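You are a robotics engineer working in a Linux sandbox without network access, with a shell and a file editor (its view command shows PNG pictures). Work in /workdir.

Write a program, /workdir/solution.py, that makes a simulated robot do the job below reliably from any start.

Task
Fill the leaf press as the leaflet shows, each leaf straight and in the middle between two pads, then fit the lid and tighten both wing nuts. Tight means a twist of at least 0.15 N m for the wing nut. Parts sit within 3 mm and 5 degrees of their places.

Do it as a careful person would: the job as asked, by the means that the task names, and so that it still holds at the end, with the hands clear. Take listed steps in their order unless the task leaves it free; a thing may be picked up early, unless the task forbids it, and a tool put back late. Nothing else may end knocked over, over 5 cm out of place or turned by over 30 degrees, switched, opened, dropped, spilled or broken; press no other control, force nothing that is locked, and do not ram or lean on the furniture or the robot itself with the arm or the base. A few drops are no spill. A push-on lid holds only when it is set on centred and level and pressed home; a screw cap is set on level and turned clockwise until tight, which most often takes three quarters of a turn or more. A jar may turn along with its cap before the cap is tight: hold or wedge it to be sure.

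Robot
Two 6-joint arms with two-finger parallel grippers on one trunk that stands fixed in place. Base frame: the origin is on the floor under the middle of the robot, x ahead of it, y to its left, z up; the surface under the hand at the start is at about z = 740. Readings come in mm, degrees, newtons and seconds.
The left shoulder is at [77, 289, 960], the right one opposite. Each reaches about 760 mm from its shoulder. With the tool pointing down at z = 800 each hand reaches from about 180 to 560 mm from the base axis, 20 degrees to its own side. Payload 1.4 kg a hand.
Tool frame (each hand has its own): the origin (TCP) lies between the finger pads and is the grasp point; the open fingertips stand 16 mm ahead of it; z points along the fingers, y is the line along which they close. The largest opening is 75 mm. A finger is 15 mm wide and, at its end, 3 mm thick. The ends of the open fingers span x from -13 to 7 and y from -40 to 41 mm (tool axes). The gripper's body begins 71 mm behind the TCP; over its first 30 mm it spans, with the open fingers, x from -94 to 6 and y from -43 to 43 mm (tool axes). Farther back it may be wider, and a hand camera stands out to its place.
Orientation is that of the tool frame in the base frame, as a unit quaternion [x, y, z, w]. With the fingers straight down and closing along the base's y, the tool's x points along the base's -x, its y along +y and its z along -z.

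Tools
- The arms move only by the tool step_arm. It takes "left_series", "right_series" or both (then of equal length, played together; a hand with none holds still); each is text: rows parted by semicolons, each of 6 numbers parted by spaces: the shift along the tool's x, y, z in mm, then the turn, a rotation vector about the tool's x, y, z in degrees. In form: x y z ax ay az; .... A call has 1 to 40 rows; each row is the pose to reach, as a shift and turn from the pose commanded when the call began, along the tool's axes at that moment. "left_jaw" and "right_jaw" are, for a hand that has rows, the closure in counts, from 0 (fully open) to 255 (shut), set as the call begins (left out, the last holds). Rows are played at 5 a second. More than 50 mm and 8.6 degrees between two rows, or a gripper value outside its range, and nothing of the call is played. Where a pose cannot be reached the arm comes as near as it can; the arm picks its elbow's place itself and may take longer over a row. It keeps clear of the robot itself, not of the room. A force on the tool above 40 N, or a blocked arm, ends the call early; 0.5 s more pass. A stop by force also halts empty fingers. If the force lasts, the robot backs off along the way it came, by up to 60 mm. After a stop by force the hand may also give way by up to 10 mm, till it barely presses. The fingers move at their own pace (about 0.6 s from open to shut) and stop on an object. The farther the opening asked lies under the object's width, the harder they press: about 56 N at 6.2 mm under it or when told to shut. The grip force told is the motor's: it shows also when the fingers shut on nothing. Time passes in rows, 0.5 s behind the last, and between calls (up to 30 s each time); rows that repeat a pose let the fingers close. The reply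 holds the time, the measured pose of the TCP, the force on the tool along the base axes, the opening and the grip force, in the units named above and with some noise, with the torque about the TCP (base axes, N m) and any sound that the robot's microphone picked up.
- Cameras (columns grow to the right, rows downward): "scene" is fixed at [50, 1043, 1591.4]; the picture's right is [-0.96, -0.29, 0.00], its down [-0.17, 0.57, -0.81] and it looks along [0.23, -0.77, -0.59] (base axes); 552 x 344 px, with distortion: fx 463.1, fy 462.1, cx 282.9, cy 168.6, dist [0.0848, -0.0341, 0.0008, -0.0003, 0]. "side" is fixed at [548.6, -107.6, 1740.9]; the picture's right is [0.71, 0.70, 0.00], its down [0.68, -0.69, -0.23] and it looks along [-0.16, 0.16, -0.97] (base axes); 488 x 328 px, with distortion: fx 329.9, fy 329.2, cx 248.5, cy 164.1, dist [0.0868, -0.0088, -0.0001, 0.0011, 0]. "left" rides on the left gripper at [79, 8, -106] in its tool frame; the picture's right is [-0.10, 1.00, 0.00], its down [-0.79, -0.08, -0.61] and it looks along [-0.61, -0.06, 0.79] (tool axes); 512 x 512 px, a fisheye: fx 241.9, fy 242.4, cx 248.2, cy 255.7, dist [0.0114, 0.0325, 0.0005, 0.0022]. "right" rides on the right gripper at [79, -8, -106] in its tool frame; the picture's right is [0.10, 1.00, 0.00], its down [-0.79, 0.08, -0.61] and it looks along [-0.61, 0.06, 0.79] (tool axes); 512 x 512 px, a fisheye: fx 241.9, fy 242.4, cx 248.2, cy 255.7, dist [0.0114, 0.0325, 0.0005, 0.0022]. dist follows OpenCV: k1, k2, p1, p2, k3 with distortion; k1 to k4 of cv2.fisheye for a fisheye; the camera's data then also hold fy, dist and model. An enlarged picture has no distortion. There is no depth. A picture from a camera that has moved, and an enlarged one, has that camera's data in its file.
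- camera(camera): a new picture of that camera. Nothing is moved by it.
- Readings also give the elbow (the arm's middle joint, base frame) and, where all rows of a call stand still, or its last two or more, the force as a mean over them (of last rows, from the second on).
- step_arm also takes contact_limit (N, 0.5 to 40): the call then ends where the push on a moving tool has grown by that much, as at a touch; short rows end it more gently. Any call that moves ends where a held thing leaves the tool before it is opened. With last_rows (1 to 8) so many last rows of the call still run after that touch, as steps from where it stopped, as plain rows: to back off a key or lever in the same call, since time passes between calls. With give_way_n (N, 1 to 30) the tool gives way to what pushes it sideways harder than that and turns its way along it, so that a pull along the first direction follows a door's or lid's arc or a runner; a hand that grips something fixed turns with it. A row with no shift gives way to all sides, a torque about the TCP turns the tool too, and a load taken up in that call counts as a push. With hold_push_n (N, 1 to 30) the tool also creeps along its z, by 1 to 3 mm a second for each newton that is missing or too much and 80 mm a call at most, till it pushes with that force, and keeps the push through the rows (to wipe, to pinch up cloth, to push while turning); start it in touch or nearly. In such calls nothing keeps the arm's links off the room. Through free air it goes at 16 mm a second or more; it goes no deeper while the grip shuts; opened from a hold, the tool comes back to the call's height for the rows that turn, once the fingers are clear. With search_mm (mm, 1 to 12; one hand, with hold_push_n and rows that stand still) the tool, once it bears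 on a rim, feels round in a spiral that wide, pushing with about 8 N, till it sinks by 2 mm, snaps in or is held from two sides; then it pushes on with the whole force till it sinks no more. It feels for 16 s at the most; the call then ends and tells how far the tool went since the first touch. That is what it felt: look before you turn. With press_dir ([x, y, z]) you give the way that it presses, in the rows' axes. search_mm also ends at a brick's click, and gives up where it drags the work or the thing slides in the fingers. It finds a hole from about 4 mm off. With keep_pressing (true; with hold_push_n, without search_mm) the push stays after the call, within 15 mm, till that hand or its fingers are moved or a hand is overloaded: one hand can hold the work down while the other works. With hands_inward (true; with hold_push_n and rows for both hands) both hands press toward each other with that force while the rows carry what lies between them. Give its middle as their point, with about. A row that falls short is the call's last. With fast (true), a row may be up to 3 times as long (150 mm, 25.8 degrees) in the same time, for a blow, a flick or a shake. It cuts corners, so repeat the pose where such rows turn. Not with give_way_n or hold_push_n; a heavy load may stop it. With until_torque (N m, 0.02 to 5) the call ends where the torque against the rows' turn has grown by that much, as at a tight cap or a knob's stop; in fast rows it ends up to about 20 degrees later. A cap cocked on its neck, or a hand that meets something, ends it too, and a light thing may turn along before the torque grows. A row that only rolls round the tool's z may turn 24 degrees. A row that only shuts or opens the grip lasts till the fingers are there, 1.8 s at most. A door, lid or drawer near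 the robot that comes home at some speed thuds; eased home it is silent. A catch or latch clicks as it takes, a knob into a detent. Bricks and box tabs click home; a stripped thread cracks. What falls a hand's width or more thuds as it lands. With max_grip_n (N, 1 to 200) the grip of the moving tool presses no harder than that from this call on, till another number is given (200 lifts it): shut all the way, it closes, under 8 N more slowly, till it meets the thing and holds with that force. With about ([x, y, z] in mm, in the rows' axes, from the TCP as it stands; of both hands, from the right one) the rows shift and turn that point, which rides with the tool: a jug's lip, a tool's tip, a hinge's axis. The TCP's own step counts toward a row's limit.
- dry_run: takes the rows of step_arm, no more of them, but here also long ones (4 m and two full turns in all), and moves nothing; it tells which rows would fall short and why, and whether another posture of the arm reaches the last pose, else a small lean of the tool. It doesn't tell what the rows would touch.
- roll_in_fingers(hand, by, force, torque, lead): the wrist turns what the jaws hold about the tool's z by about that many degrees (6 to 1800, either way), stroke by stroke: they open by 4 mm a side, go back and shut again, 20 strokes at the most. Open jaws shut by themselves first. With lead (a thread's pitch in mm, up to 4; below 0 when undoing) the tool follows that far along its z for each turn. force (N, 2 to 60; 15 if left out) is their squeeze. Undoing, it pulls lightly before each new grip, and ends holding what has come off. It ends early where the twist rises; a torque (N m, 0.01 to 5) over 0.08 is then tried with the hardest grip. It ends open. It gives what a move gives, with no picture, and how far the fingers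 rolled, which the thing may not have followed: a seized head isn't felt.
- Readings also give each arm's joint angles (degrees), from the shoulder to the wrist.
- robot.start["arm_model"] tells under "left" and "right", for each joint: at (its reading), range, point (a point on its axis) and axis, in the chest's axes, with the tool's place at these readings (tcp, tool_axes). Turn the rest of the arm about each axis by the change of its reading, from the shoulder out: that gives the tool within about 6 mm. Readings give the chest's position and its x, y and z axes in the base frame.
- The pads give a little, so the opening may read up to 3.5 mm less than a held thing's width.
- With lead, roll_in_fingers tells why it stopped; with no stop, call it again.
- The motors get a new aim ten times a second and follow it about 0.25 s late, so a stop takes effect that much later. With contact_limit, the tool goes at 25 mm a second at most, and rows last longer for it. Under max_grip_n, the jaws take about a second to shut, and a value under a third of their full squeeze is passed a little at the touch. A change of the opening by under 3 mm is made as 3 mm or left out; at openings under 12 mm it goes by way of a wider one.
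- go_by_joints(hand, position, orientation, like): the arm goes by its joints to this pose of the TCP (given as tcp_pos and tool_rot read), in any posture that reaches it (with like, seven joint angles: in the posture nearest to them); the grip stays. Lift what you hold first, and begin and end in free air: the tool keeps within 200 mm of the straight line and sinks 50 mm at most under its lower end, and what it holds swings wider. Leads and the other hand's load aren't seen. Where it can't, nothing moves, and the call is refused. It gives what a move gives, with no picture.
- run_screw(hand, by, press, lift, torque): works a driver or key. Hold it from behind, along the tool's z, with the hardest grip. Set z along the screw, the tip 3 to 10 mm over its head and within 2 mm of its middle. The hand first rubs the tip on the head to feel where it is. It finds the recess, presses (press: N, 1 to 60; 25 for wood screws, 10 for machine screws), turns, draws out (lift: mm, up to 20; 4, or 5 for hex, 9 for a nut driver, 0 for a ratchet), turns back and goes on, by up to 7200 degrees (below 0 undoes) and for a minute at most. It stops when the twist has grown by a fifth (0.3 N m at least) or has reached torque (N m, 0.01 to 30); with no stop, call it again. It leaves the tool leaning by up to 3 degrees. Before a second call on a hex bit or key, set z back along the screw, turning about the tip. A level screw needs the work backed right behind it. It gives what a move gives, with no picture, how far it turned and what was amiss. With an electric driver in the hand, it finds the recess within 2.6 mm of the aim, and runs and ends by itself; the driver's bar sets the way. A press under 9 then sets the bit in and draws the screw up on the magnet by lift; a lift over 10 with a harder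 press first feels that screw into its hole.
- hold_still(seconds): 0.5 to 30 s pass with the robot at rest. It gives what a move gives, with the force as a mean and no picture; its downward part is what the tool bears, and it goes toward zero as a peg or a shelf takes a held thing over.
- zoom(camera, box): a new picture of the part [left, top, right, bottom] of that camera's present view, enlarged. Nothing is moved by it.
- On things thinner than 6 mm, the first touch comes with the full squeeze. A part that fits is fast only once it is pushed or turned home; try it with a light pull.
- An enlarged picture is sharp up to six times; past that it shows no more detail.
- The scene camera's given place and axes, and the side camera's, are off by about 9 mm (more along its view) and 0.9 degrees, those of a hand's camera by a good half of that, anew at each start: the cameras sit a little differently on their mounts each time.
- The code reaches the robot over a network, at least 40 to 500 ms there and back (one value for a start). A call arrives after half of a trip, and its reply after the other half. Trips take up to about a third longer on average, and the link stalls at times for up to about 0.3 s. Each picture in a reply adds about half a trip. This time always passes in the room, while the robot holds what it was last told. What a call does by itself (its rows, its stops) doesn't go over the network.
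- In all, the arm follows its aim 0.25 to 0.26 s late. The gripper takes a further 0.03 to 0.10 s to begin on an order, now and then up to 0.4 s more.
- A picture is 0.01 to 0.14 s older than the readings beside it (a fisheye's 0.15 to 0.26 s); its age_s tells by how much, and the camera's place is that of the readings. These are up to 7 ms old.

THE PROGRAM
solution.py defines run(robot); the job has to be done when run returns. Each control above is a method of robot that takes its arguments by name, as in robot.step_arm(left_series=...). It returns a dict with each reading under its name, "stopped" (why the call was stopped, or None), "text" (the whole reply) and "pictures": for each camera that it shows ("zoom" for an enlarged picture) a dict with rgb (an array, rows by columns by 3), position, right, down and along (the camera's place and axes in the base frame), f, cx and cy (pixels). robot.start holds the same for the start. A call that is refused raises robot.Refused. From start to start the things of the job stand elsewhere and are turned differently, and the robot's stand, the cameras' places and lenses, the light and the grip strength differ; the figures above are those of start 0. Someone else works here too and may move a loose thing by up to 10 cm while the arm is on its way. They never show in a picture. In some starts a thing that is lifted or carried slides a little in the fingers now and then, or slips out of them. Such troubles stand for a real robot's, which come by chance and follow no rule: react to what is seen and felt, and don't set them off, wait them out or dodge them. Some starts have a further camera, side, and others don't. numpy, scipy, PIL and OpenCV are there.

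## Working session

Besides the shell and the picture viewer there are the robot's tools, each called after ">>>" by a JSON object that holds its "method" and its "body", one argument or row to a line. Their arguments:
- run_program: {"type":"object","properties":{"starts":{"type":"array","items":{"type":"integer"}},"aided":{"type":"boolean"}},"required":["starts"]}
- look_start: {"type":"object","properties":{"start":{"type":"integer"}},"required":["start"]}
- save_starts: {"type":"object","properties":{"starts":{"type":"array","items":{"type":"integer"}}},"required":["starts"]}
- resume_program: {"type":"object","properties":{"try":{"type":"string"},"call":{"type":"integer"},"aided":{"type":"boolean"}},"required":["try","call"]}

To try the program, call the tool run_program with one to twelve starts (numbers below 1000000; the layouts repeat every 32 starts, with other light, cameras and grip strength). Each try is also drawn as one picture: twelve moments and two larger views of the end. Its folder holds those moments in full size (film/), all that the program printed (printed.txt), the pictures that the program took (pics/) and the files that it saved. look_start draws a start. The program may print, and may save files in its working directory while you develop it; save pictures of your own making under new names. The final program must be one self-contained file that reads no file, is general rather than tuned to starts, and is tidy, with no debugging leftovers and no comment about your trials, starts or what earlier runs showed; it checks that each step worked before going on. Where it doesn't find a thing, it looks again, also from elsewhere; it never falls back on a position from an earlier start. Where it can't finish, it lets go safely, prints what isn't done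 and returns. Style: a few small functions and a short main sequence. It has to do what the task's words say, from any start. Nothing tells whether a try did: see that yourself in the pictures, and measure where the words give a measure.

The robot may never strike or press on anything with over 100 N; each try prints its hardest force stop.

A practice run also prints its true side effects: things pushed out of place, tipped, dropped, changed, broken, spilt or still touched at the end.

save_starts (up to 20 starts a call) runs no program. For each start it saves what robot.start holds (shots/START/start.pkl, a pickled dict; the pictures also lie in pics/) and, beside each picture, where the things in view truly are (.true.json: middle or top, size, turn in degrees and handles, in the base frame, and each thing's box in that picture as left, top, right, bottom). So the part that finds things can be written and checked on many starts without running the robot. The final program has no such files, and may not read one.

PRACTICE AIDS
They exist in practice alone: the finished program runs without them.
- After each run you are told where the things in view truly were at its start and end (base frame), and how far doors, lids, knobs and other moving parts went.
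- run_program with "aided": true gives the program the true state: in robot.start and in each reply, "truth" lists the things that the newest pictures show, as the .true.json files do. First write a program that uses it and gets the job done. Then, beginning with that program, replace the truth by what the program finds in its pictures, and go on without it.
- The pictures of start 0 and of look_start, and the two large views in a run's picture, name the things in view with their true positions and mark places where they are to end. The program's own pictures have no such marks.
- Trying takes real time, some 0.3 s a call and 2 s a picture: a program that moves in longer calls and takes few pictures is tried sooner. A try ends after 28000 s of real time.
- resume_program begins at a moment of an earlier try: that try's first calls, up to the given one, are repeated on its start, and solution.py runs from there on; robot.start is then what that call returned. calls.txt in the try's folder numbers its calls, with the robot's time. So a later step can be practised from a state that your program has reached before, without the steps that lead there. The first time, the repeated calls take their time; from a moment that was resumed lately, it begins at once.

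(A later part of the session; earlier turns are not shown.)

```bash
cd /workdir; cat src/g_nuts.py
```

```text
# ---------------------------------------------------------------- where the press stands

HUB_GRIP = 2.5
"""How far above a nut's underside the fingertips hold its hub."""
NUT_IN_HAND = (3, 1, 4, 1, 4, 3)
AROUND_WINGS = 54.0
SEATING_TRIES = [(0, 0), (2.4, 0), (-2.4, 0), (0, -2.4), (0, 2.2), (4.4, -1), (-4.4, -1), (0, 0)]
PITCH, TIGHT = 1.0, 0.25
SNUG_TURNS = 5.0
"""How far the first nut is run down before the second follows, so that the lid stays level."""


def own_end(press, arm):
    """Where along the press the bolt on this arm's side stands."""
    return np.sign(press[1, 0]) * arm.sign * BOLT_X


def can_turn(arm, press, end):
    """Whether this arm can give a nut on that bolt more than half a turn."""
    tip = carry(press, [end, 0, BOLT_TOP])
    return arm.reaches(*[tips_at(*tip + 24 * UP, arm.bearing(tip) + yaw) for yaw in (100, 45, 0, -45, -90)])


def steadying_hand(press, arm, heights):
    """How this arm can hold its own end of the press, base and all, leaning away from the other end, or None."""
    end = press @ turn(z=90 + 90 * np.sign(press[1, 0]) * arm.sign)
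    for tilt in (48, 45, 42):
        hand = end @ tips_at(9 - HALF_LENGTH, 0, 1, 0, tilt)
        if clears(hand, heights) and arm.reaches(hand, shift(z=70) @ hand):
            return hand
    return None


def suits(cell, press):
    """Whether both arms reach the press, and each can turn the nut on its side while the other holds on."""
    full = cell.layers == LAYERS
    heights = cell.chart.heights() if full else np.full(AREA.shape[:2], TABLE)
    if abs(press[1, 0]) < 0.6 or not (full or all(arm.distance(press[:3, 3]) < 490 for arm in cell.arms)):
        return False
    return all(can_turn(arm, press, own_end(press, arm)) and steadying_hand(press, arm, heights) is not None
               for arm in cell.arms)


def press_places(cell):
    """Bare places for the press, the best first. It is best across the table and between the arms."""
    places = cell.chart.places(HALF_LENGTH, HALF_WIDTH, range(0, 180, 10))
    ends = BOLT_X * np.c_[np.cos(np.radians(places[:, 2])), np.sin(np.radians(places[:, 2]))]
    bolts, middles = ([norm(places[:, :2] + share * arm.sign * ends - arm.pivots[0, :2], axis=1) for arm in cell.arms]
                      for share in (1, 0))
    common = 0.05 * norm(places[:, :2] - cell.press[:2, 3], axis=1) - 2.5 * np.minimum(places[:, 3], 45)
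    common += np.maximum(np.max(middles, axis=0) - 440, 0) + np.maximum(270 - places[:, 0], 0)
    across = np.maximum(abs(np.array(bolts) - 350) - 70, 0).sum(0) + np.maximum(abs(places[:, 2] - 90) - 15, 0)
    best = [level(x, y, TABLE + FEET, yaw) for x, y, yaw, _ in places[np.argsort(common + across)[:40]]]
    best = [T for T in best if suits(cell, T)][:8]
    if cell.layers != LAYERS:
        best += [level(x, y, TABLE + FEET, yaw) for x, y, yaw, _ in places[np.argsort(common)[:8]]]
    return best


def place_press(cell):
    """Moves the press, if need be, to where both arms can work on it."""
    if suits(cell, cell.press):
        return
    cell.survey()
    cell.check_press(cell.nearest_arm(cell.press[:3, 3]))
    plan = plan_move(cell, BASE, cell.press, [T @ turn(z=flip) for T in press_places(cell) for flip in (0, 180)])
    if plan is None:
        raise Trouble("there is no room for the press within reach of both hands")
    arm, grasp, goal = plan
    held = pick(cell, arm, BASE, cell.press, grasp)
    if held is None:
        raise Trouble("the press has been moved")
    set_down(arm, shift(z=0.5) @ goal @ inv(held), OPEN)
    cell.press = goal
    cell.check_press(arm)
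    if apart(cell.press, goal) > 10:
        raise Trouble("the press is not where it was put")


# ---------------------------------------------------------------- loose nuts

def sight_nut(cell, arm, place, margin=25):
    """Looks closely at a loose nut that may be at this place. Returns its pose or None."""
    hiding = [cylinder(end, 22, FULL, BOLT_TOP + 22) for end in cell.nuts]
    if place[2] < TABLE + FULL / 2:
        hiding.append(box(HALF_LENGTH + 2, HALF_WIDTH + 2, 0, FULL))
    view = arm.look_closely(place + box(20, 20, 0, 20), margin, [carry(cell.press, piece) for piece in hiding])
    found = fit_nut(view, place)
    on_bolt = min(apart(found.pose, cell.press @ shift(end)) for end in ENDS) < 5
    return found.pose if found.score > 0.75 and not on_bolt else None


def middle_of(nut):
    """The place under a nut on what bears it, which is the table or the lid."""
    x, y, z = carry(nut, [0, 0, 10])
    return np.array([x, y, TABLE if z < TABLE + 35 else TABLE + FEET + FULL])


def nut_candidates(cell, hint):
    """Places on the table and the lid where a loose nut may lie, each with an arm that sees it and a margin."""
    if hint is not None:
        arm = cell.use(cell.nearest_arm(hint))
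        arm.face(hint, 110)
        yield arm, hint, 35
    for side in (0, 1):
        for arm, view in cell.lookouts(side):
            for place in spot_nuts(view, cell.press):
                yield arm, place, 25
        arm = cell.nearest_arm(cell.press[:3, 3])
        cell.check_press(arm)
        for x in (-40, 0, 40):
            yield arm, carry(cell.press, [x, 0, FULL]), 35


def locate_nut(cell, hint):
    for arm, place, margin in nut_candidates(cell, hint):
        nut = sight_nut(cell, arm, place, margin)
        if nut is not None:
            return nut
    raise Trouble("no loose wing nut is to be seen")


def is_upright(nut):
    return tilt_of(nut) < 20


def nut_hand(nut, heading, tilt):
    """The hand that takes a loose nut, with the lowest corner of its fingertips beside the nut's middle."""
    x, y, _ = carry(nut, [0, 0, 13])
    z = lowest(nut, NUT.points) + (HUB_GRIP if is_upright(nut) else 0.6)
    ahead = 5.75 * np.cos(np.radians(tilt)) * np.clip(tilt / 30, -1, 1)
    return level(x, y, z, heading) @ tips_at(ahead, 0, 0, 0, tilt)


def can_take(arm, hand, heights):
    return clears(hand, heights) and arm.can_grasp(hand)


def hub_grasps(nut, arms, heights):
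    """Those of these arms, each with a heading, that can take a standing nut from straight above."""
    ways = product(arms, (yaw_of(nut), yaw_of(nut) + 180)) if is_upright(nut) else ()
    return [(arm, heading) for arm, heading in ways if can_take(arm, nut_hand(nut, heading, 0), heights)]


def uprighting_grasps(nut):
    """Heading and tilt of a hand that holds a lying nut by its wing tips, and the tilt that stands it up."""
    top = np.degrees(np.arctan2(nut[1, 2], nut[0, 2]))
    return [] if is_upright(nut) else [(top + 180, 47, -40), (top + 180, 47, -37), (top, -30, 56), (top, -30, 53)]


def plain_grasps(nut):
    """The same for a hand that only carries a nut."""
    return [(yaw_of(nut) + skew + quarter, tilt, tilt)
            for skew in (0, -22, 22, 45) for tilt in (0, 20, 35, 47) for quarter in (0, 180, 90, 270)]


def nut_plans(cell, nut, turners):
    """Ways to take a nut, the best first: arm, heading, tilt and the hand that puts it down again, if it has to.

    A nut is put down where one of the arms that are to turn it is nearer to taking it by its hub.
    """
    heights = cell.chart.heights(cell.press)
    for arm, heading in hub_grasps(nut, turners, heights):
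        yield arm, heading, 0, None
    places = cell.chart.places(15, 15, [0], cell.press)
    reach = np.min([abs(norm(places[:, :2] - arm.pivots[0, :2], axis=1) - 380) for arm in turners], axis=0)
    cost = np.maximum(reach, 50) + 0.15 * norm(places[:, :2] - nut[:2, 3], axis=1) - 3 * np.minimum(places[:, 3], 40)
    places = places[np.argsort(cost)][:400, :2]
    places = places[np.sort(np.unique(places // 40, axis=0, return_index=True)[1])]
    for (heading, tilt, put_tilt), arm in product(uprighting_grasps(nut) + plain_grasps(nut), cell.arms):
        hand = nut_hand(nut, heading, tilt)
        if not can_take(arm, hand, heights):
            continue
        for place, yaw in product(places, (0, -40, 40, -75, 75, -100, 100)):
            put = hand_at(*place, TABLE, arm.bearing(place) + yaw, put_tilt)
            put = shift(z=TABLE - 1.5 - lowest(put @ inv(hand) @ nut, NUT.points)) @ put
            then = put @ inv(hand) @ nut
            if tilt != put_tilt:
                then = level(*then[:2, 3], TABLE, yaw_of(then))
            if can_take(arm, put, heights) and is_handy(cell, then, turners, heights):
                yield arm, heading, tilt, put
                break


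def is_handy(cell, nut, turners, heights):
    if is_upright(nut):
        return bool(hub_grasps(nut, turners, heights))
    return any(can_take(arm, nut_hand(nut, heading, tilt), heights)
               for (heading, tilt, _), arm in product(uprighting_grasps(nut)[:1], cell.arms))


def grip_nut(cell, arm, nut, heading, tilt, width):
    """Takes a nut that was seen at this pose. Returns its pose in the hand, or None if it has been moved."""
    cell.use(arm).travel(arm.over(nut_hand(nut, heading, tilt), 40), width)
    seen = sight_nut(cell, arm, middle_of(nut))
    if seen is None or is_upright(seen) != is_upright(nut):
        return None
    turned = wrap(yaw_of(seen) - yaw_of(nut), 180 if is_upright(nut) else 360)
    if norm(middle_of(seen) - middle_of(nut)) > 18 or abs(turned) > 10:
        return None
    arm.settle(nut_hand(seen, heading + turned, tilt), within=0.8, tries=3)
    held = inv(arm.pose) @ seen
    arm.take(30, carry(held, NUT.points))
    arm.rise(30)
    if arm.width < 4:
        raise Trouble("the wing nut is not between the fingers")
    return held


def fetch_nut(cell, turners):
    """Takes a nut upright by its hub with one of these arms. Returns that arm and the nut's pose in its hand.

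    Each way of taking it gets two chances before the next best one is tried.
    """
    hint = None
    for _ in range(9):
        nut = locate_nut(cell, hint)
        plans, hint = list(islice(nut_plans(cell, nut, turners), cell.misses // 2 + 1)), middle_of(nut)
        if not plans:
            raise Trouble("a wing nut lies where it cannot be taken")
        arm, heading, tilt, put = plans[-1]
        cell.misses += 1
        held = grip_nut(cell, arm, nut, heading, tilt, 32 if put is None else AROUND_WINGS)
        if held is None:
            continue
        cell.misses = 0
        if put is None:
            return arm, arm.measure_load(NUT, held, spread=NUT_IN_HAND)
        arm.travel(arm.over(put, 12))
        arm.settle(put, tries=1)
        arm.release(arm.width + 16)
        arm.rise(40)
        hint = middle_of(put @ held)
    raise Trouble("no wing nut can be taken by its hub")


# ---------------------------------------------------------------- nuts on the bolts

def turn_about(arm, point, degrees, sink=0.0, step=7.0, **options):
    """Turns the hand about the upright line through a point. Returns why it stopped, or None."""
    start, q, postures = arm.pose, arm.q, []
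    for share in np.linspace(0, 1, int(abs(degrees) / step) + 2)[1:]:
        q = arm.posture(shift(*point) @ level(0, 0, -sink * share, degrees * share) @ shift(*-point) @ start, q, 0.3)
        postures.append(q)
    arm.aim = arm.q
    return arm.play(postures + postures[-1:], **options)


def sight_upright_nut(arm, place, yaw=0.0):
    """The pose of a nut that should be on its bolt near this place."""
    found = fit_nut(arm.look_closely(place + box(20, 20, 0, 20), margin=16), place, yaw)
    if found.score < 0.7 or tilt_of(found.pose) > 7 or norm(found.pose[:2, 3] - place[:2]) > 20:
        raise Trouble("a wing nut is not on its bolt")
    return flattened(found.pose, 6 * UP)


def seat_nut(arm, hand, held):
    """Sets the nut in the hand into the start of the thread, for which the hand should be about at this pose.

    A first touch with the nut's rim tells how high the tip is, and so how far along its line of sight the camera
    misjudged the nut. On the thread the nut sits lower than that.
    """
    on_rim = arm.land(hand @ shift(0, 4.5, -7))
    sight = held[:3, 3] - arm.mount[:3, 3]
    hand = hand @ shift(*sight / sight[2] * (hand[2, 3] - on_rim))
    for x, y in SEATING_TRIES:
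        if arm.land(hand @ shift(x, y, -3.5)) < on_rim - 1:
            break


def start_nut(cell, arm, held, end):
    """Sets the nut in the hand on a bolt, gives it a first half turn and lets go."""
    def hand(height):
        tip = carry(cell.press, [end, 0, BOLT_TOP + height])
        return level(*tip, arm.bearing(tip) + 92 + yaw_of(DOWN @ held)) @ inv(held)

    for attempt in range(4):
        before = cell.press
        cell.use(arm).travel(hand(24) @ shift(-20), height=CRUISE + 20)
        arm.settle(hand(16) @ shift(-20), tries=1)
        if cell.sight_press(arm) is None:
            cell.find_press()
        elif apart(cell.press, before) < 10:
            break
        if attempt == 3 or not can_turn(arm, cell.press, end):
            raise Trouble("the press has been moved")
    held = arm.measure_load(NUT, held, spread=NUT_IN_HAND)
    seat_nut(arm, hand(0), held)
    turn_about(arm, (arm.pose @ held)[:3, 3], -184, sink=2.5)
    arm.release(AROUND_WINGS)
    arm.rise(32)


def nut_place(cell, end):
    """Where the nut on this bolt should be after the turns that it has made."""
    return carry(cell.press, [end, 0, max(BOLT_TOP - 2 - PITCH * cell.nuts[end], FULL - 3)])


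def check_nut(cell, arm, end):
    """Makes sure that a nut stands on this bolt. A doubt is settled from other sides."""
    for yaw in (-80, 0, 70):
        cell.use(arm).face(carry(cell.press, [0.6 * end, 0, FULL]), 75, yaw)
        if cell.sight_press(arm) is None:
            cell.check_press(arm)
        place = nut_place(cell, end)
        with suppress(Trouble):
            if norm(sight_upright_nut(arm, place)[:3, 3] - place) < 9:
                return
    del cell.nuts[end]
    raise Trouble("a wing nut did not stay on its bolt")


def add_nuts(cell):
    """Fetches one nut after the other and starts each on a bare bolt."""
    while len(cell.nuts) < len(ENDS):
        place_press(cell)
        ways = [(arm, end) for end, arm in product(ENDS, cell.arms)
                if end not in cell.nuts and can_turn(arm, cell.press, end)]
        arm, held = fetch_nut(cell, [arm for arm, _ in ways])
        end = max((end for turner, end in ways if turner is arm), key=lambda end: end * own_end(cell.press, arm))
        start_nut(cell, arm, held, end)
        cell.nuts[end] = 0.0
        check_nut(cell, arm, end)


def steady(cell, arm):
    """Holds the press by this arm's end. If the other hand holds it, that lets go only then."""
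    if cell.steadying is not cell.other(arm):
        cell.use(arm)
    for _ in range(3):
        hand = steadying_hand(cell.press, arm, cell.chart.heights())
        if hand is None:
            break
        grasp = inv(cell.press) @ hand
        arm.travel(shift(z=70) @ hand, OPEN, height=CRUISE + 35)
        far_part = shift(-np.sign(grasp[0, 3]) * 30)
        found = cell.fit_stack(arm, hidden=[carry(cell.press @ far_part, box(60, 45, FULL, FULL + 1))])[1]
        if found.score < 0.5 or apart(found.pose, cell.press) > 20:
            cell.check_press(arm)
            continue
        hand = flattened(found.pose, np.array([grasp[0, 3], 0, FULL])) @ grasp
        arm.slide(shift(z=6) @ hand)
        arm.settle(hand, within=1.0, tries=2)
        arm.grip(20)
        if abs(arm.width - 55) < 4:
            cell.let_go(cell.other(arm))
            cell.steadying, cell.parked = arm, set()
            return
        arm.release()
        arm.rise(70)
    raise Trouble("the press cannot be held")


def stroke_start(arm, nut):
    """The hand that takes a nut on its bolt with as much clockwise travel as it can, and that travel."""
    bearing = arm.bearing(nut[:3, 3])
    start = min(wrap(yaw_of(nut) - bearing - 28, 180) + 28, 104)
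    return tips_at(*nut[:3, 3] + (HUB_GRIP + 0.8) * UP, bearing + start), start + 94


def stroke(cell, arm, end, nut):
    """Grips the nut's hub and turns it by up to half a turn. Returns about where it then is, or None if it is tight."""
    bearing = arm.bearing(nut[:3, 3])
    swing = wrap(yaw_of(stroke_start(arm, nut)[0] @ DOWN) - bearing) - wrap(yaw_of(arm.pose @ DOWN) - bearing)
    turn_about(arm, nut[:3, 3], swing, step=16, fast=True)
    nut = sight_upright_nut(arm, nut[:3, 3], yaw_of(nut))
    hand, travel = stroke_start(arm, nut)
    arm.settle(hand, within=2.0, tries=2)
    arm.grip(45)
    if abs(arm.width - 2 * HUB_RADIUS) > 4:
        raise Trouble("the fingers are not on the wing nut's hub")
    held, stops = inv(arm.pose) @ nut, 0
    while travel > 15 and stops < 2:
        before = yaw_of(arm.pose)
        stopped = turn_about(arm, nut[:3, 3], -travel, PITCH * travel / 360, until_torque=TIGHT)
        turned = (before - yaw_of(arm.pose) + 30) % 360 - 30
        cell.nuts[end] += turned / 360
        if stopped and "torque" not in stopped:
            raise Trouble(f"the {arm.side} hand was stopped as it turned a nut: {stopped}")
        travel, stops = travel - turned if stopped else 0, (stops if turned < 25 else 0) + bool(stopped)
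    nut = flattened(arm.pose @ held)
    arm.release(AROUND_WINGS)
    return None if stops == 2 else nut


def screw_down(cell, arm, end, turns):
    """Turns the nut at one end until it has made so many turns or is tight, while the other hand holds the press."""
    steady(cell, cell.other(arm))
    place = nut_place(cell, end)
    arm.travel(tips_at(*place + 32 * UP, arm.bearing(place)), AROUND_WINGS, height=CRUISE + 20)
    nut = sight_upright_nut(arm, place)
    for _ in range(28):
        nut = stroke(cell, arm, end, nut)
        if nut is None or cell.nuts[end] > turns:
            return arm.rise(40)
    raise Trouble("a wing nut does not get tight")


def tighten(cell, end, turns=np.inf):
    """Screws a nut down. If that fails because it has come off, the next try begins by putting it on again."""
    add_nuts(cell)
    place_press(cell)
    arm = next(arm for arm in cell.arms if own_end(cell.press, arm) == end)
    try:
        screw_down(cell, arm, end, turns)
    except Trouble:
        empty_hands(cell)
        check_nut(cell, arm, end)
        raise
```

```bash
cd /workdir; cat src/a_geometry.py src/b_shapes.py
```

```text
"""Fills a leaf press with pads and leaves, fits the lid and tightens both wing nuts.

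Lengths are in mm and angles in degrees unless a name says otherwise. Poses are 4 x 4 matrices.
The arms' readings are only roughly true, so every grasp and every placing is measured with the
hand's camera, by fitting the known outline of the part to an enlarged picture.
"""
from contextlib import suppress
from itertools import islice, product

import cv2
import numpy as np
from numpy.linalg import inv, norm
from scipy.spatial.transform import Rotation

TABLE = 740.0
UP = np.array([0.0, 0.0, 1.0])


class Trouble(Exception):
    """A step did not work out."""


# ---------------------------------------------------------------- geometry

def shift(x=0.0, y=0.0, z=0.0):
    T = np.eye(4)
    T[:3, 3] = x, y, z
    return T


def turn(x=0.0, y=0.0, z=0.0):
    """A turn given as a rotation vector."""
    T = np.eye(4)
    T[:3, :3] = cv2.Rodrigues(np.radians([x, y, z]))[0]
    return T


def from_six(v):
    return shift(*v[:3]) @ turn(*v[3:])


def to_six(T):
    return np.r_[T[:3, 3], np.degrees(cv2.Rodrigues(T[:3, :3])[0][:, 0])]


def frame(origin, axes):
    T = shift(*origin)
    T[:3, :3] = Rotation.from_matrix(np.array(axes).T).as_matrix()
    return T


def carry(T, points):
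    return np.asarray(points, float) @ T[:3, :3].T + T[:3, 3]


def level(x, y, z, yaw):
    return shift(x, y, z) @ turn(z=yaw)


def yaw_of(T):
    return np.degrees(np.arctan2(T[1, 0], T[0, 0]))


def tilt_of(T):
    return np.degrees(np.arccos(np.clip(T[2, 2], -1, 1)))


def flattened(T, pivot=np.zeros(3), height=None):
    """The level pose that leaves a point of the part where T has it, or puts it at the given height."""
    x, y, z = carry(T, pivot)
    return level(x, y, z if height is None else height, yaw_of(T)) @ shift(*-pivot)


def wrap(angle, period=360):
    return (angle + period / 2) % period - period / 2


def apart(A, B):
    """Level distance between two poses."""
    return norm(A[:2, 3] - B[:2, 3])


def between(A, B, share):
    v = to_six(inv(A) @ B)
    return A @ from_six(v * share)


def box(x, y, low, high):
    return np.array([[i * x, j * y, z] for i in (-1, 1) for j in (-1, 1) for z in (low, high)], float)


def circle(x, radius, z, count=20):
    a = np.linspace(0, 2 * np.pi, count, endpoint=False)
    return np.c_[x + radius * np.cos(a), radius * np.sin(a), np.full(count, z)]


def cylinder(x, radius, low, high):
    return np.r_[circle(x, radius, low), circle(x, radius, high)]


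def rectangle(x, y, z):
    return np.array([[x, y, z], [-x, y, z], [-x, -y, z], [x, -y, z]], float)

# ---------------------------------------------------------------- what the parts look like

HALF_LENGTH, HALF_WIDTH = 80.0, 28.0
BOLT_X, BOLT_RADIUS, BOLT_TOP, CHAMFER, HOLE_RADIUS = 66.0, 3.0, 56.2, 0.6, 4.0
ENDS = (-BOLT_X, BOLT_X)
BOARD, PAD, LEAF, REST, FEET = 12.0, 4.5, 2.0, 12.0, 2.0
FULL = 2 * BOARD + 4 * PAD + 3 * LEAF
HUB_RADIUS, HUB_HEIGHT, WING_HALF = 7.5, 8.5, 1.4
WING = [(5.9, 2.2), (17.4, 7.8), (18.3, 9.2), (19.5, 17.2), (17.5, 20.1), (11.3, 20.1), (5.2, 8.1)]
NUT_ON_SIDE = 116.0
NUT_LOOKS = 0.98
"""Shiny brass loses its very edge in a picture, so a nut looks this much smaller."""
TIP, OPEN = 16.0, 75.0
PALM = box(50, 50, -160, -71) + [-44, 0, 0]
BLADES = {
    "red": [0.8, 2.9, 4.2, 5.7, 8.1, 11.1, 13.1, 13.0, 12.1, 12.8, 15.8, 18.9,
            19.2, 16.7, 14.2, 14.3, 16.1, 16.9, 14.7, 10.9, 8.0, 6.6, 4.8, 0.7],
    "yellow": [1.1, 5.1, 8.0, 10.5, 12.6, 14.5, 15.9, 17.2, 18.2, 18.8, 19.3, 19.4,
               19.3, 19.0, 18.3, 17.4, 16.3, 14.9, 13.3, 11.5, 9.4, 7.1, 4.4, 0.5],
    "green": [1.3, 7.8, 11.1, 13.7, 15.6, 17.0, 18.1, 18.8, 19.2, 19.4, 19.3, 18.9,
              18.4, 17.7, 16.8, 15.8, 14.5, 13.1, 11.6, 9.9, 8.1, 6.1, 3.9, 0.6],
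}
"""Half widths of each leaf from stem to tip, at the stations below."""
STATIONS = np.linspace(-42, 50, 24)

INKS = {
    "wood": lambda r, g, b: r - 0.8 * g,
    "pad": lambda r, g, b: 0.6 * b,
    "red": lambda r, g, b: 0.6 * (r - g),
    "yellow": lambda r, g, b: 0.6 * (g - b) + 0.15 * r,
    "green": lambda r, g, b: 0.6 * (g - b),
    "brass": lambda r, g, b: 120 * np.clip((r - b) / (np.maximum(r, g) + 20), 0.05, 0.62),
}
"""For each material, a mix of the colour channels that drops where its outline is left."""


def colour_mask(material, rgb):
    """Which pixels have the material's colour."""
    r, g, b = np.moveaxis(rgb, -1, 0)
    value = np.maximum(rgb.max(-1), 1)
    red, yellow = (r - g) / value, (g - b) / value
    table = (red < -0.035) & (yellow > 0.03) & (yellow < 0.33)
    if material == "table":
        return table
    if material == "wood":
        return (red > 0.005) & (red < 0.33) & (yellow > 0.075) & (yellow < 0.4) & (value > 105)
    if material == "pad":
        return (abs(red) < 0.1) & (abs(yellow) < 0.11) & (red + yellow < 0.17) & (value > 110) & ~table
    if material == "red":
        return (red > 0.33) & (yellow < 0.36 * red) & (value > 90)
    if material == "yellow":
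        bleached = (value > 210) & (red > -0.06) & (yellow > 0.14 + 1.3 * np.maximum(red, 0))
        return bleached | (red > 0) & (red < 0.33) & (yellow > 0.36) & (value > 120)
    if material == "green":
        return (red < -0.1) & (yellow > np.where(value > 215, 0.25, 0.34)) & (value > 70)
    return (red > -0.08) & (red < 0.45) & (red + yellow > 0.36) & (yellow > 0.24) & (value > 20)


class Shape:
    """A part's outline in its own frame, whose origin is in the middle of its underside.

    solids are convex pieces that merge into one silhouette, loops are flat outlines, holes are
    rims with the material outside, and posts are bare steel that stands in front of the rest.
    slop is how far the real outline may stray from this one.
    """

    def __init__(self, material, solids=(), loops=(), holes=(), posts=(), slop=0.0):
        self.material, self.solids, self.loops, self.holes, self.posts = material, solids, loops, holes, posts
        self.slop, self.points = slop, np.vstack([*solids, *loops, *posts])
        self.spacing = np.clip(max(norm(np.ptp(piece, axis=0)) for piece in [*solids, *loops, *posts]) / 70, 0.6, 2.5)


def bolts(height, ends=ENDS):
    """What stands out of a press that is filled to this height."""
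    return [np.r_[cylinder(x, BOLT_RADIUS, height, BOLT_TOP - CHAMFER), circle(x, BOLT_RADIUS - CHAMFER, BOLT_TOP)]
            for x in ends]


def top_shape(height):
    """A press that is filled to this height. Its layers have some play on the bolts."""
    if height == BOARD:
        return Shape("wood", solids=[box(HALF_LENGTH, HALF_WIDTH, 0, BOARD)], posts=bolts(BOARD))
    if height < FULL:
        return Shape("pad", loops=[rectangle(HALF_LENGTH, HALF_WIDTH, height)], slop=1.6)
    return Shape("wood", solids=[box(HALF_LENGTH, HALF_WIDTH, 0, FULL)], slop=1.6)


def rims(z):
    return [circle(x, HOLE_RADIUS, z) for x in ENDS]


def leaf_shape(colour):
    edge = np.c_[np.r_[-50, STATIONS], np.r_[0.7, BLADES[colour]], np.full(len(STATIONS) + 1, LEAF)]
    return Shape(colour, loops=[np.r_[edge, edge[::-1] * [1, -1, 1]]])


def nut_shape(T=np.eye(4)):
    wing = np.array([[x, y, z] for x, z in WING for y in (-WING_HALF, WING_HALF)])
    pieces = cylinder(0, HUB_RADIUS, 0, HUB_HEIGHT), wing, wing * [-1, 1, 1]
    return Shape("brass", solids=[carry(T, NUT_LOOKS * piece) for piece in pieces])


def finger_outline(width, sign):
    """The end of one finger as the hand's camera sees it, in the tool frame."""
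    edge = [(-17, 0, 0.5), (-5.5, 0, 15.8), (5, 0, 15.8), (6, 1.6, 16), (6, 3, 14.2), (6, 5, 2.5), (6, 7.3, -10)]
    return (np.array(edge) + [0, width / 2, 0]) * [1, sign, 1]


def finger_solid(width, sign):
    corners = [(-5.5, 0, 16), (6, 0, 16), (6, 3, 15), (-5.5, 3, 16),
               (6, 0, -71), (6, 34, -71), (-94, 0, -71), (-94, 12, -71)]
    return (np.array(corners) + [0, width / 2, 0]) * [1, sign, 1]


def finger_backs(width):
    """Points up the outside of both fingers."""
    return np.array([(x, sign * (width / 2 + 3 + 22 * share), TIP - 96 * share) for sign in (-1, 1)
                     for share in np.linspace(0, 1, 7) for x in (6, -6 - 44 * share)])


def fingertips(width):
    return box(5.75, width / 2 + 1.5, TIP, TIP)


def lowest(T, points):
    return carry(T, points)[:, 2].min()


def hull(width):
    """Points on the gripper's body, wrist, camera and the camera's line of sight, in the tool frame."""
    pieces = ((min(width / 2 + 14, 45), [(-60, -28), (-91, -46), (-45, -71), (6, -71)]),
              (45, [(-94, -100), (-94, -150), (-94, -210), (6, -150)]),
              (18, [(30, -45), (45, -95), (89, -96), (104, -116)]))
    return np.array([(x, y, z) for half, side in pieces for y in np.linspace(-half, half, 4) for x, z in side])


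class Kind:
    """One sort of flat part: how it looks, how it is held, and on which side to look for it first."""

    def __init__(self, name, shape, thickness, width, squeeze, depth, side):
        self.name, self.shape, self.thickness, self.side = name, shape, thickness, side
        self.width, self.squeeze, self.depth = width, squeeze, depth
        self.is_leaf = shape.material in BLADES
        self.corners = shape.loops[0] if self.is_leaf else rectangle(HALF_LENGTH, HALF_WIDTH, 0)


BASE = Kind("press base", top_shape(BOARD), BOARD, 56, squeeze=30, depth=0.5, side=0)
LID = Kind("lid", Shape("wood", solids=[box(HALF_LENGTH, HALF_WIDTH, 0, BOARD)], holes=rims(BOARD)),
           BOARD, 56, squeeze=30, depth=2, side=-1)
BLOTTER = Kind("pad", Shape("pad", loops=[rectangle(HALF_LENGTH, HALF_WIDTH, PAD)], holes=rims(PAD)),
               PAD, 56, squeeze=15, depth=7, side=1)
RED, YELLOW, GREEN = (Kind(colour + " leaf", leaf_shape(colour), LEAF, 40, squeeze=6, depth=7, side=-1)
                      for colour in BLADES)
LAYERS = [BLOTTER, RED, BLOTTER, YELLOW, BLOTTER, GREEN, BLOTTER, LID]
NUT = nut_shape()
```

```bash
cd /workdir; cat src/c_vision.py; cat dev/offline.py dev/fits.py dev/brief.py
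```

```text
# ---------------------------------------------------------------- pictures

class View:
    """A picture together with the best known pose of the camera that took it."""

    def __init__(self, picture, camera, blockers=()):
        self.lens, self.camera = picture, camera
        self.rgb = cv2.GaussianBlur(picture["rgb"].astype(np.float32), (0, 0), 0.7)
        self.size = np.array(self.rgb.shape[1::-1])
        self.blind = self.cover(blockers, grow=3)
        if picture.get("model") == "fisheye":
            self.blind |= cv2.dilate((self.rgb.max(-1) < 8).astype(np.uint8), np.ones((5, 5)))

    def pixels(self, points):
        X = carry(inv(self.camera), points)
        lens = self.lens
        if lens.get("model") == "fisheye":
            radius = np.hypot(X[..., 0], X[..., 1]) + 1e-9
            angle = np.minimum(np.arctan2(radius, X[..., 2]), 1.5)
            scale = angle * np.polyval([*lens["dist"][::-1], 1], angle ** 2) / radius
        else:
            scale = 1 / np.maximum(X[..., 2], 5)
        return X[..., :2] * scale[..., None] * [lens["f"], lens.get("fy", lens["f"])] + [lens["cx"], lens["cy"]]

    def ground(self, uv, z):
        """The point at this height that a pixel of an enlarged picture shows."""
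        ray = self.camera[:3, :3] @ np.r_[(uv - [self.lens["cx"], self.lens["cy"]]) / self.lens["f"], 1]
        return self.camera[:3, 3] + ray * (z - self.camera[2, 3]) / ray[2]

    def ring(self, points):
        """Those corners of a convex piece that make up its silhouette, in order."""
        X = carry(inv(self.camera), points)
        flat = X[:, :2] / np.maximum(X[:, 2:], 5)
        return cv2.convexHull(flat.astype(np.float32), returnPoints=False)[:, 0]

    def cover(self, pieces, grow=0):
        """The pixels that these convex pieces cover."""
        mask = np.zeros(self.rgb.shape[:2], np.uint8)
        for piece in pieces:
            outline = self.pixels(along_ring(piece[self.ring(piece)], 4)[0])
            cv2.fillPoly(mask, [np.round(np.clip(outline, -9999, 9999)).astype(np.int32)], 1)
        return cv2.dilate(mask, np.ones((2 * grow + 1, 2 * grow + 1))) if grow else mask

    def within(self, uv, margin=2):
        return np.all((uv >= margin) & (uv <= self.size - 1 - margin), axis=-1)

    def sees(self, uv):
        return self.within(uv) & (sample(self.blind, uv, cv2.INTER_NEAREST) == 0)

    def mm_per_pixel(self, points):
        X = carry(inv(self.camera), points)
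        return (norm(X, axis=-1) if self.lens.get("model") == "fisheye" else X[..., 2]) / self.lens["f"]


def sample(image, uv, mode=cv2.INTER_LINEAR):
    grid = np.atleast_3d(uv if uv.ndim == 3 else uv[None]).astype(np.float32)
    values = cv2.remap(image, grid, None, mode, borderMode=cv2.BORDER_REPLICATE)
    return values if uv.ndim == 3 else values[0]


def along_ring(corners, spacing, closed=True):
    """Evenly spaced points on a polygon, and its direction at each."""
    corners = np.r_[corners, corners[:1]] if closed else corners
    steps = np.diff(corners, axis=0)
    lengths = norm(steps, axis=1) + 1e-9
    ends = np.cumsum(lengths)
    count = max(12, int(ends[-1] / spacing))
    at = (np.arange(count) + 0.5) * ends[-1] / count
    side = np.searchsorted(ends, at)
    direction = steps[side] / lengths[side, None]
    return corners[side + 1] - direction * (ends[side] - at)[:, None], direction


def outline(view, shape, T):
    """Points on the shape's visible outline: place on the part, pixel, outward normal and kind."""
    posts = view.cover([carry(T, post) for post in shape.posts], grow=2)
    solids = view.cover([carry(T, solid) for solid in shape.solids])
    found = []
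    for kind, pieces in (("solid", shape.solids), ("loop", shape.loops), ("hole", shape.holes), ("post", shape.posts)):
        for piece in pieces:
            corners = piece[view.ring(carry(T, piece))] if kind in ("solid", "post") else piece
            points, direction = along_ring(corners, shape.spacing, closed=shape.material != "finger")
            uv = view.pixels(carry(T, points))
            tangent = view.pixels(carry(T, points + 0.1 * direction)) - uv
            area = cv2.contourArea(uv.astype(np.float32), oriented=True) * (-1 if kind == "hole" else 1)
            normal = np.sign(area) * tangent[:, ::-1] * [1, -1] / (norm(tangent, axis=1)[:, None] + 1e-9)
            keep = view.sees(uv)
            if kind != "post":
                keep &= sample(posts, uv, cv2.INTER_NEAREST) == 0
            if kind == "solid":
                keep &= sample(solids, uv + 2.5 * normal, cv2.INTER_NEAREST) == 0
            kinds = np.where((kind == "post") & (points[:, 2] > BOLT_TOP - 1), "tip", kind)
            found.append((points[keep], uv[keep], normal[keep], kinds[keep]))
    return [np.concatenate(column) for column in zip(*found)]


def find_edges(view, ink, uv, normal, posts, reach):
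    """How far along each normal the outline really lies, in pixels, and whether it shows at all.

    Without an ink any change of colour counts. Bare steel begins where the colour behind it first ends.
    """
    steps = np.arange(-np.ceil(reach) - 1.5, np.ceil(reach) + 1.6, 0.5)
    grid = uv[:, None] + steps[None, :, None] * normal[:, None]
    tint = sample(view.rgb, grid) @ np.array([[1.5, -1.5, 0], [0, 1, -1], [0.12, 0.12, 0.12]]).T
    if ink is None:
        drop = norm(tint[:, :-4] - tint[:, 4:], axis=2)
    else:
        profile = sample(ink, grid)
        change = np.minimum(norm(tint - tint[:, -1:], axis=2), 40)
        profile[posts] = np.maximum.accumulate(change[:, ::-1], axis=1)[posts, ::-1]
        drop = profile[:, :-4] - profile[:, 4:]
    steps = steps[2:-2]
    best = np.clip(np.argmax(drop * np.exp(-0.4 * (steps / reach) ** 2), axis=1), 1, len(steps) - 2)
    before, peak, after = (drop[np.arange(len(best)), best + i] for i in (-1, 0, 1))
    offset = steps[best] + np.clip(0.25 * (before - after) / np.minimum(before - 2 * peak + after, -1e-3), -0.5, 0.5)
    return offset, (peak > 6) & (peak >= np.maximum(before, after) - 1)


class Fit:
    """A part's fitted pose, the share of its visible outline that matched, and that share by kind."""

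    def __init__(self, pose, matched=(), kinds=(), firmness=None, roughness=1.0):
        self.pose, self.matched, self.kinds = pose, np.asarray(matched, bool), np.asarray(kinds)
        self.firmness, self.roughness = firmness, roughness
        self.score = self.matched.sum() / max(len(self.matched), 40)

    def share(self, kind):
        chosen = self.matched[self.kinds == kind] if len(self.kinds) else self.matched
        return chosen.sum() / max(len(chosen), 8)


def fit(view, shape, guess, spread, reach=6.0):
    """Moves the shape from the guess until its outline lies on the edges in the picture.

    spread tells how far the guess may be off, along and about the part's own axes.
    """
    ink = INKS[shape.material](*np.moveaxis(view.rgb, -1, 0)).astype(np.float32) if shape.material in INKS else None
    unshaded = np.minimum(ink, 35) if shape.material == "wood" else ink
    v, spread = np.zeros(6), np.array(spread, float)
    for search in np.maximum(np.r_[np.geomspace(max(reach, 1.0), 1.0, 6), 0.7, 0.7], 2 * shape.slop):
        points, uv, normal, kinds = outline(view, shape, guess @ from_six(v))
        if len(points) < 15:
            return Fit(guess)
        scale = view.mm_per_pixel(carry(guess @ from_six(v), points))
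        pixel = np.median(scale)
        edges = unshaded if search > 1.5 else ink
        offset, shows = find_edges(view, edges, uv, normal, np.isin(kinds, ("post", "tip")), max(search / pixel, 2))
        usable = shows & ((search < 3.6) | np.isin(kinds, ("solid", "loop")))
        target = uv + offset[:, None] * normal

        def misfit(v):
            return ((view.pixels(carry(guess @ from_six(v), points)) - target) * normal).sum(1) * scale

        noise = max(search / 5, 0.4 * pixel, shape.slop)
        for _ in range(4):
            error = misfit(v)
            slope = np.array([misfit(v + 0.01 * unit) - error for unit in np.eye(6)]).T / 0.01
            weight = usable / (1 + (error / noise) ** 2) / (1.5 * noise) ** 2
            firmness = slope.T @ (slope * weight[:, None])
            v -= np.linalg.solve(firmness + np.diag(spread ** -2), slope.T @ (weight * error) + v / spread ** 2)
    error = np.where(shows, abs(misfit(v)), 9)
    matched = error < max(0.6, 1.1 * pixel, shape.slop)
    return Fit(guess @ from_six(v), matched, kinds, firmness, np.minimum(error, 1).mean())


def best_fit(view, shape, guesses, spread, reach=6.0, enough=0.93):
    """The best of the fits from several guesses; a good one ends the search."""
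    best = Fit(guesses[0])
    for guess in guesses:
        best = max(best, fit(view, shape, guess, spread, reach), key=lambda found: found.score)
        if best.score >= enough:
            break
    return best


def fit_bolts(view, top, height, ends):
    """The pose of the press by its bare bolts, given the pose of the top layer, which has some play on them."""
    view.blind |= view.cover([carry(top, circle(x, HOLE_RADIUS + 0.8, height)) for x in ends])
    shape, guess = Shape("pad", posts=bolts(height, ends)), flattened(top, height * UP, TABLE + FEET + height)
    fits = [fit(view, shape, guess @ shift(x, y), (2, 2, 1.2, 0.2, 0.2, 0.7), reach=2.5)
            for x, y in ((0, 0), (-2, 0), (2, 0), (0, -2), (0, 2))]
    return max(fits, key=lambda found: found.share("tip") + found.score - 0.03 * apart(found.pose, guess))


def leaf_colour(view, shape, T):
    """The colour of the leaf that is seen at this pose."""
    r, g, _ = np.median(view.rgb[view.cover([carry(T, 0.7 * shape.points)]) > view.blind], axis=0)
    return "red" if r > 1.45 * g else "green" if r < 0.92 * g else "yellow"


def nearby(T, distance, angle, roll=0.0):
    """T and some poses round it."""
    places = [(0, 0), (1, 0), (-1, 0), (0, 1), (0, -1), (1, 1), (-1, -1), (1, -1), (-1, 1)]
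    poses = [T] + [T @ level(x * distance, y * distance, 0, yaw) for x, y in places for yaw in (-angle, angle)]
    return poses + ([T @ shift(z=z) @ turn(x=x) for z in (0, -8) for x in (-roll, roll)] if roll else [])


# ---------------------------------------------------------------- the table from above

CELL = 2.0
AREA = np.stack(np.meshgrid(np.arange(110, 820, CELL), np.arange(-480, 620, CELL), indexing="ij"), axis=-1)


def from_above(view, height):
    """The picture as a map of the plane at this height over the table, and where that map is valid."""
    points = np.dstack([AREA, np.full(AREA.shape[:2], TABLE + height)])
    uv = view.pixels(points)
    sight = points - view.camera[:3, 3]
    steep = -sight[..., 2] > 0.33 * norm(sight, axis=-1)
    return sample(view.rgb, uv), view.sees(uv) & steep


def stencil(corners, yaw, radius, grow=0):
    """A flat outline, turned by yaw, as a mask on the map's cells."""
    mask = np.zeros((2 * radius + 1, 2 * radius + 1), np.uint8)
    cells = carry(turn(z=yaw), corners)[:, 1::-1] / CELL + radius
    cv2.fillPoly(mask, [np.round(cells * 16).astype(np.int32)], 1, shift=4)
    return (cv2.dilate(mask, disc(grow / CELL)) if grow else mask).astype(np.float32)


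def disc(radius):
    size = 2 * int(round(radius)) + 1
    return cv2.getStructuringElement(cv2.MORPH_ELLIPSE, (size, size))


def spot_flat(view, kind, height, bleached=False):
    """Rough poses of the flat parts of a kind that lie about this high over the table, best first."""
    rgb, valid = from_above(view, height + kind.thickness)
    own = colour_mask(kind.shape.material, rgb) | (bleached & colour_mask("pad", rgb))
    table = colour_mask("table", rgb)
    inside = np.where(own, 1, np.where(table, -1, -0.3)).astype(np.float32) * valid
    outside = np.where(own, -1, np.where(table, 1, -0.1)).astype(np.float32) * valid
    radius = int((norm(kind.corners[:, :2], axis=1).max() + 20) / CELL)
    best, best_yaw = np.full(own.shape, -1, np.float32), np.zeros(own.shape)
    for yaw in np.arange(0, 180, 6):
        body = stencil(kind.corners, yaw, radius)
        rim = stencil(kind.corners, yaw, radius, 16) - stencil(kind.corners, yaw, radius, 6)
        filled = cv2.filter2D(inside, -1, body / body.sum(), borderType=cv2.BORDER_CONSTANT)
        clear = cv2.filter2D(outside, -1, rim / rim.sum(), borderType=cv2.BORDER_CONSTANT)
        score = np.where((filled > 0.3) & (clear > (-0.2 if kind.is_leaf else 0.15)), 0.65 * filled + 0.35 * clear, -1)
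        best_yaw[score > best] = yaw
        best = np.maximum(best, score)
    poses = []
    while len(poses) < 5 and best.max() > 0.35:
        cell = np.unravel_index(np.argmax(best), best.shape)
        poses.append(level(*AREA[cell], TABLE + height, best_yaw[cell]))
        best[covered(poses[-1], *abs(kind.corners[:, :2]).max(0) + 22)] = -1
    return poses


def spot_nuts(view, press):
    """Rough places of nuts that lie on the table."""
    view.blind |= view.cover([carry(press, box(HALF_LENGTH + 6, HALF_WIDTH, 0, BOLT_TOP + 22))], grow=2)
    rgb, valid = from_above(view, 7)
    table = colour_mask("table", rgb) | ~valid
    brass = cv2.morphologyEx((colour_mask("brass", rgb) & valid).astype(np.uint8), cv2.MORPH_CLOSE, disc(2))
    count, labels, stats, _ = cv2.connectedComponentsWithStats(brass)
    places = []
    for label in range(1, count):
        if 60 < stats[label, cv2.CC_STAT_AREA] * CELL ** 2 < 900:
            middle = AREA[labels == label].mean(0)
            distance = norm(AREA - middle, axis=-1)
            if distance[labels == label].max() < 30 and table[(distance > 24) & (distance < 36)].mean() > 0.35:
                places.append(np.r_[middle, TABLE])
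    return places


def brass_middle(view, place):
    """The pixel in the middle of what looks like brass near a place."""
    uv = view.pixels(place + 8 * UP)
    brass = colour_mask("brass", view.rgb) & ~colour_mask("wood", view.rgb) & (view.blind == 0)
    rows, columns = np.nonzero(cv2.morphologyEx(brass.astype(np.uint8), cv2.MORPH_OPEN, disc(2)))
    for radius in (42, 26, 26):
        near = np.hypot(columns - uv[0], rows - uv[1]) * view.mm_per_pixel(place) < radius
        if near.sum() >= 30:
            uv = np.array([columns[near].mean(), rows[near].mean()])
    return uv


def fit_nut(view, place, yaw=0.0):
    """The nut that stands or lies near this place, which is on the surface that bears it."""
    best = Fit(shift(*place))
    for uv in (brass_middle(view, place), view.pixels(place + 8 * UP)):
        for tilt, period in ((0, 180), (NUT_ON_SIDE, 360)):
            middle = carry(turn(x=tilt), [0, 0, 9])
            resting = shift(-middle[0], -middle[1], -lowest(turn(x=tilt), NUT.points)) @ turn(x=tilt)
            x, y, _ = view.ground(uv, place[2] + middle[2] + resting[2, 3])
            guesses = [level(x, y, place[2], yaw + more) for more in range(0, period, 20)]
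            found = best_fit(view, nut_shape(resting), guesses, [6, 6, 3, 1, 1, 20], reach=4, enough=0.97)
            found.pose = found.pose @ resting
            best = max(best, found, key=lambda found: found.score)
            if best.score > 0.9:
                return best
    return best


def cells_of(points):
    index = np.round((np.asarray(points)[..., :2] - AREA[0, 0]) / CELL).astype(int)
    return tuple(np.moveaxis(np.clip(index, 0, np.array(AREA.shape[:2]) - 1), -1, 0))


def covered(T, half_length, half_width):
    """The map's cells under a level rectangle."""
    return (abs((AREA - T[:2, 3]) @ T[:2, :2]) < [half_length, half_width]).all(-1)


class Chart:
    """A map that tells where the table is bare, apart from the press."""

    def __init__(self):
        self.bare = np.zeros(AREA.shape[:2], bool)
        self.steepness = np.zeros(AREA.shape[:2])

    def update(self, view, press):
        rgb, valid = from_above(view, 10)
        points = np.dstack([AREA, np.full(valid.shape, TABLE + 10)])
        sight = view.camera[:3, 3] - points
        steepness = sight[..., 2] / norm(sight, axis=-1)
        behind_press = sample(view.cover([carry(press, box(HALF_LENGTH + 6, HALF_WIDTH + 6, 0, BOLT_TOP + 6))], grow=2),
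                              view.pixels(points), cv2.INTER_NEAREST) > 0
        steepness[behind_press] = 0.1
        fresh = valid & (steepness > np.minimum(self.steepness, 0.9))
        self.bare[fresh] = (colour_mask("table", rgb) | behind_press)[fresh]
        self.steepness[fresh] = steepness[fresh]

    def taken(self):
        return cv2.morphologyEx((~self.bare).astype(np.uint8), cv2.MORPH_OPEN, np.ones((2, 2)))

    def places(self, half_length, half_width, yaws, press=None):
        """Rows of x, y and yaw for a part of this size, with its distance to the nearest thing or table edge."""
        taken = self.taken() | (press is not None and covered(press, HALF_LENGTH, HALF_WIDTH))
        room = cv2.distanceTransform(1 - taken, cv2.DIST_L2, 5) * CELL
        body = np.array(list(product(np.linspace(-1, 1, 11) * half_length, np.linspace(-1, 1, 5) * half_width, [0])))
        middles, rows = AREA[::5, ::5].reshape(-1, 2), []
        for yaw in yaws:
            least = room[cells_of(middles[:, None] + carry(turn(z=yaw), body)[:, :2])].min(1)
            rows.append(np.c_[middles, np.full(len(middles), yaw), least][least > 11])
        return np.vstack(rows)

    def heights(self, press=None):
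        """How high the hand's body has to stay over each cell. What is large and at the back may rise steeply."""
        large = cv2.morphologyEx(self.taken(), cv2.MORPH_OPEN, disc(20))
        run = np.cumprod(large[::-1], axis=0)[::-1]
        heights = 18 * self.taken() + 1.6 * np.cumsum(run, axis=0) * CELL * (run.sum(0) * CELL < 300)
        if press is not None:
            heights[covered(press, HALF_LENGTH, HALF_WIDTH)] = BOLT_TOP + 12
        return TABLE + 3 + cv2.dilate(heights.astype(np.float32), disc(6))
"""offline.py : load(RUN, CALL) -> a thawed cell without a robot"""
exec(open('/workdir/dev/lib.py').read())
def load(run,call):
    st=pickle.load(open(glob.glob(f'/workdir/runs/{run}*')[0]+f'/state_{call}.pkl','rb'))
    K=[BASE,LID,BLOTTER,RED,YELLOW,GREEN]
    cell=Cell.__new__(Cell); arms=[]
    for d in st['arms']:
        a=Arm.__new__(Arm); vars(a).update(d); arms.append(a)
    cell.arms=cell.left,cell.right=tuple(arms); cell.chart=Chart()
    cell.chart.bare=np.unpackbits(st['bare'])[:cell.chart.bare.size].reshape(cell.chart.bare.shape)>0; cell.chart.steepness=st['steep']/100
    cell.layers=[K[i] for i in st['layers']]; vars(cell).update(st['rest']); cell.parked=set(); cell.steadying=None
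    return cell
def P(T): return 'None' if T is None else '(%.1f %.1f %.1f y%.1f t%.1f)'%(*T[:3,3],yaw_of(T),tilt_of(T))
exec(open('/workdir/dev/lib.py').read())
def load_fits(d):
    pics=[p for p in sorted(glob.glob(d+'/pics/*.png'),key=lambda p:int(os.path.basename(p).split('_')[0])) if int(os.path.basename(p).split('_')[0])>0]
    out=[]
    with open(d+'/fits.pkl','rb') as f:
        while 1:
            try: r=pickle.load(f)
            except EOFError: break
            r['file']=pics[r['n']-1] if r['n']<=len(pics) else None; out.append(r)
    return out,pics
def view_of(r):
    rgb=cv2.imread(r['file'])[...,::-1]; v=View(dict(r['lens'],rgb=rgb),r['camera']); v.blind=np.unpackbits(r['blind'])[:rgb.shape[0]*rgb.shape[1]].reshape(rgb.shape[:2])
    sh=Shape(**{k:x for k,x in r['shape'].items() if k not in ('points','spacing')}); return v,sh
if __name__=='__main__':
    d=glob.glob('/workdir/runs/%s*'%sys.argv[1])[0]; F,pics=load_fits(d); ims=[]
    for n in map(int,sys.argv[2:]):
        rs=[r for r in F if r['n']==n]; im=None
        if not rs: im=cv2.imread(pics[n-1])
        for mat in dict.fromkeys(r['shape']['material'] for r in rs):
            r=max((r for r in rs if r['shape']['material']==mat),key=lambda r:r['score']); v,sh=view_of(r); f=Fit(r['pose'],r['matched']); im=show(v,sh,f,im)
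        cv2.putText(im,'p%d'%n,(4,20),0,.7,(0,255,255),2); ims.append(im)
    k=len(ims); tile(ims,'/workdir/view/t.png',min(k,3 if k<7 else 4),1.0 if k<3 else .8 if k<7 else .6)
"""brief.py RUN [from_t [to_t]] : condensed log"""
import sys,glob,re
d=glob.glob('/workdir/runs/%s*'%sys.argv[1])[0]; a=float(sys.argv[2]) if len(sys.argv)>2 else 0; b=float(sys.argv[3]) if len(sys.argv)>3 else 1e9
pat=sys.argv[4] if len(sys.argv)>4 else r'TROUBLE|DONE|STOP|BAD|MISSED|MOVED|Not done|rake|NONE|misplaced|side_view|Error'
t=0
for l in open(d+('/log.txt' if glob.glob(d+'/log.txt') else '/printed.txt')):
    m=re.match(r'\[(\d+) ',l)
    if m: t=int(m[1])
    if a<=t<=b and re.search(pat,l): print(l.rstrip().replace('persist == ','').replace(' post0.00','').replace(' hole0.00','').replace('; the commanded pose is now the measured one','')[:170])
```

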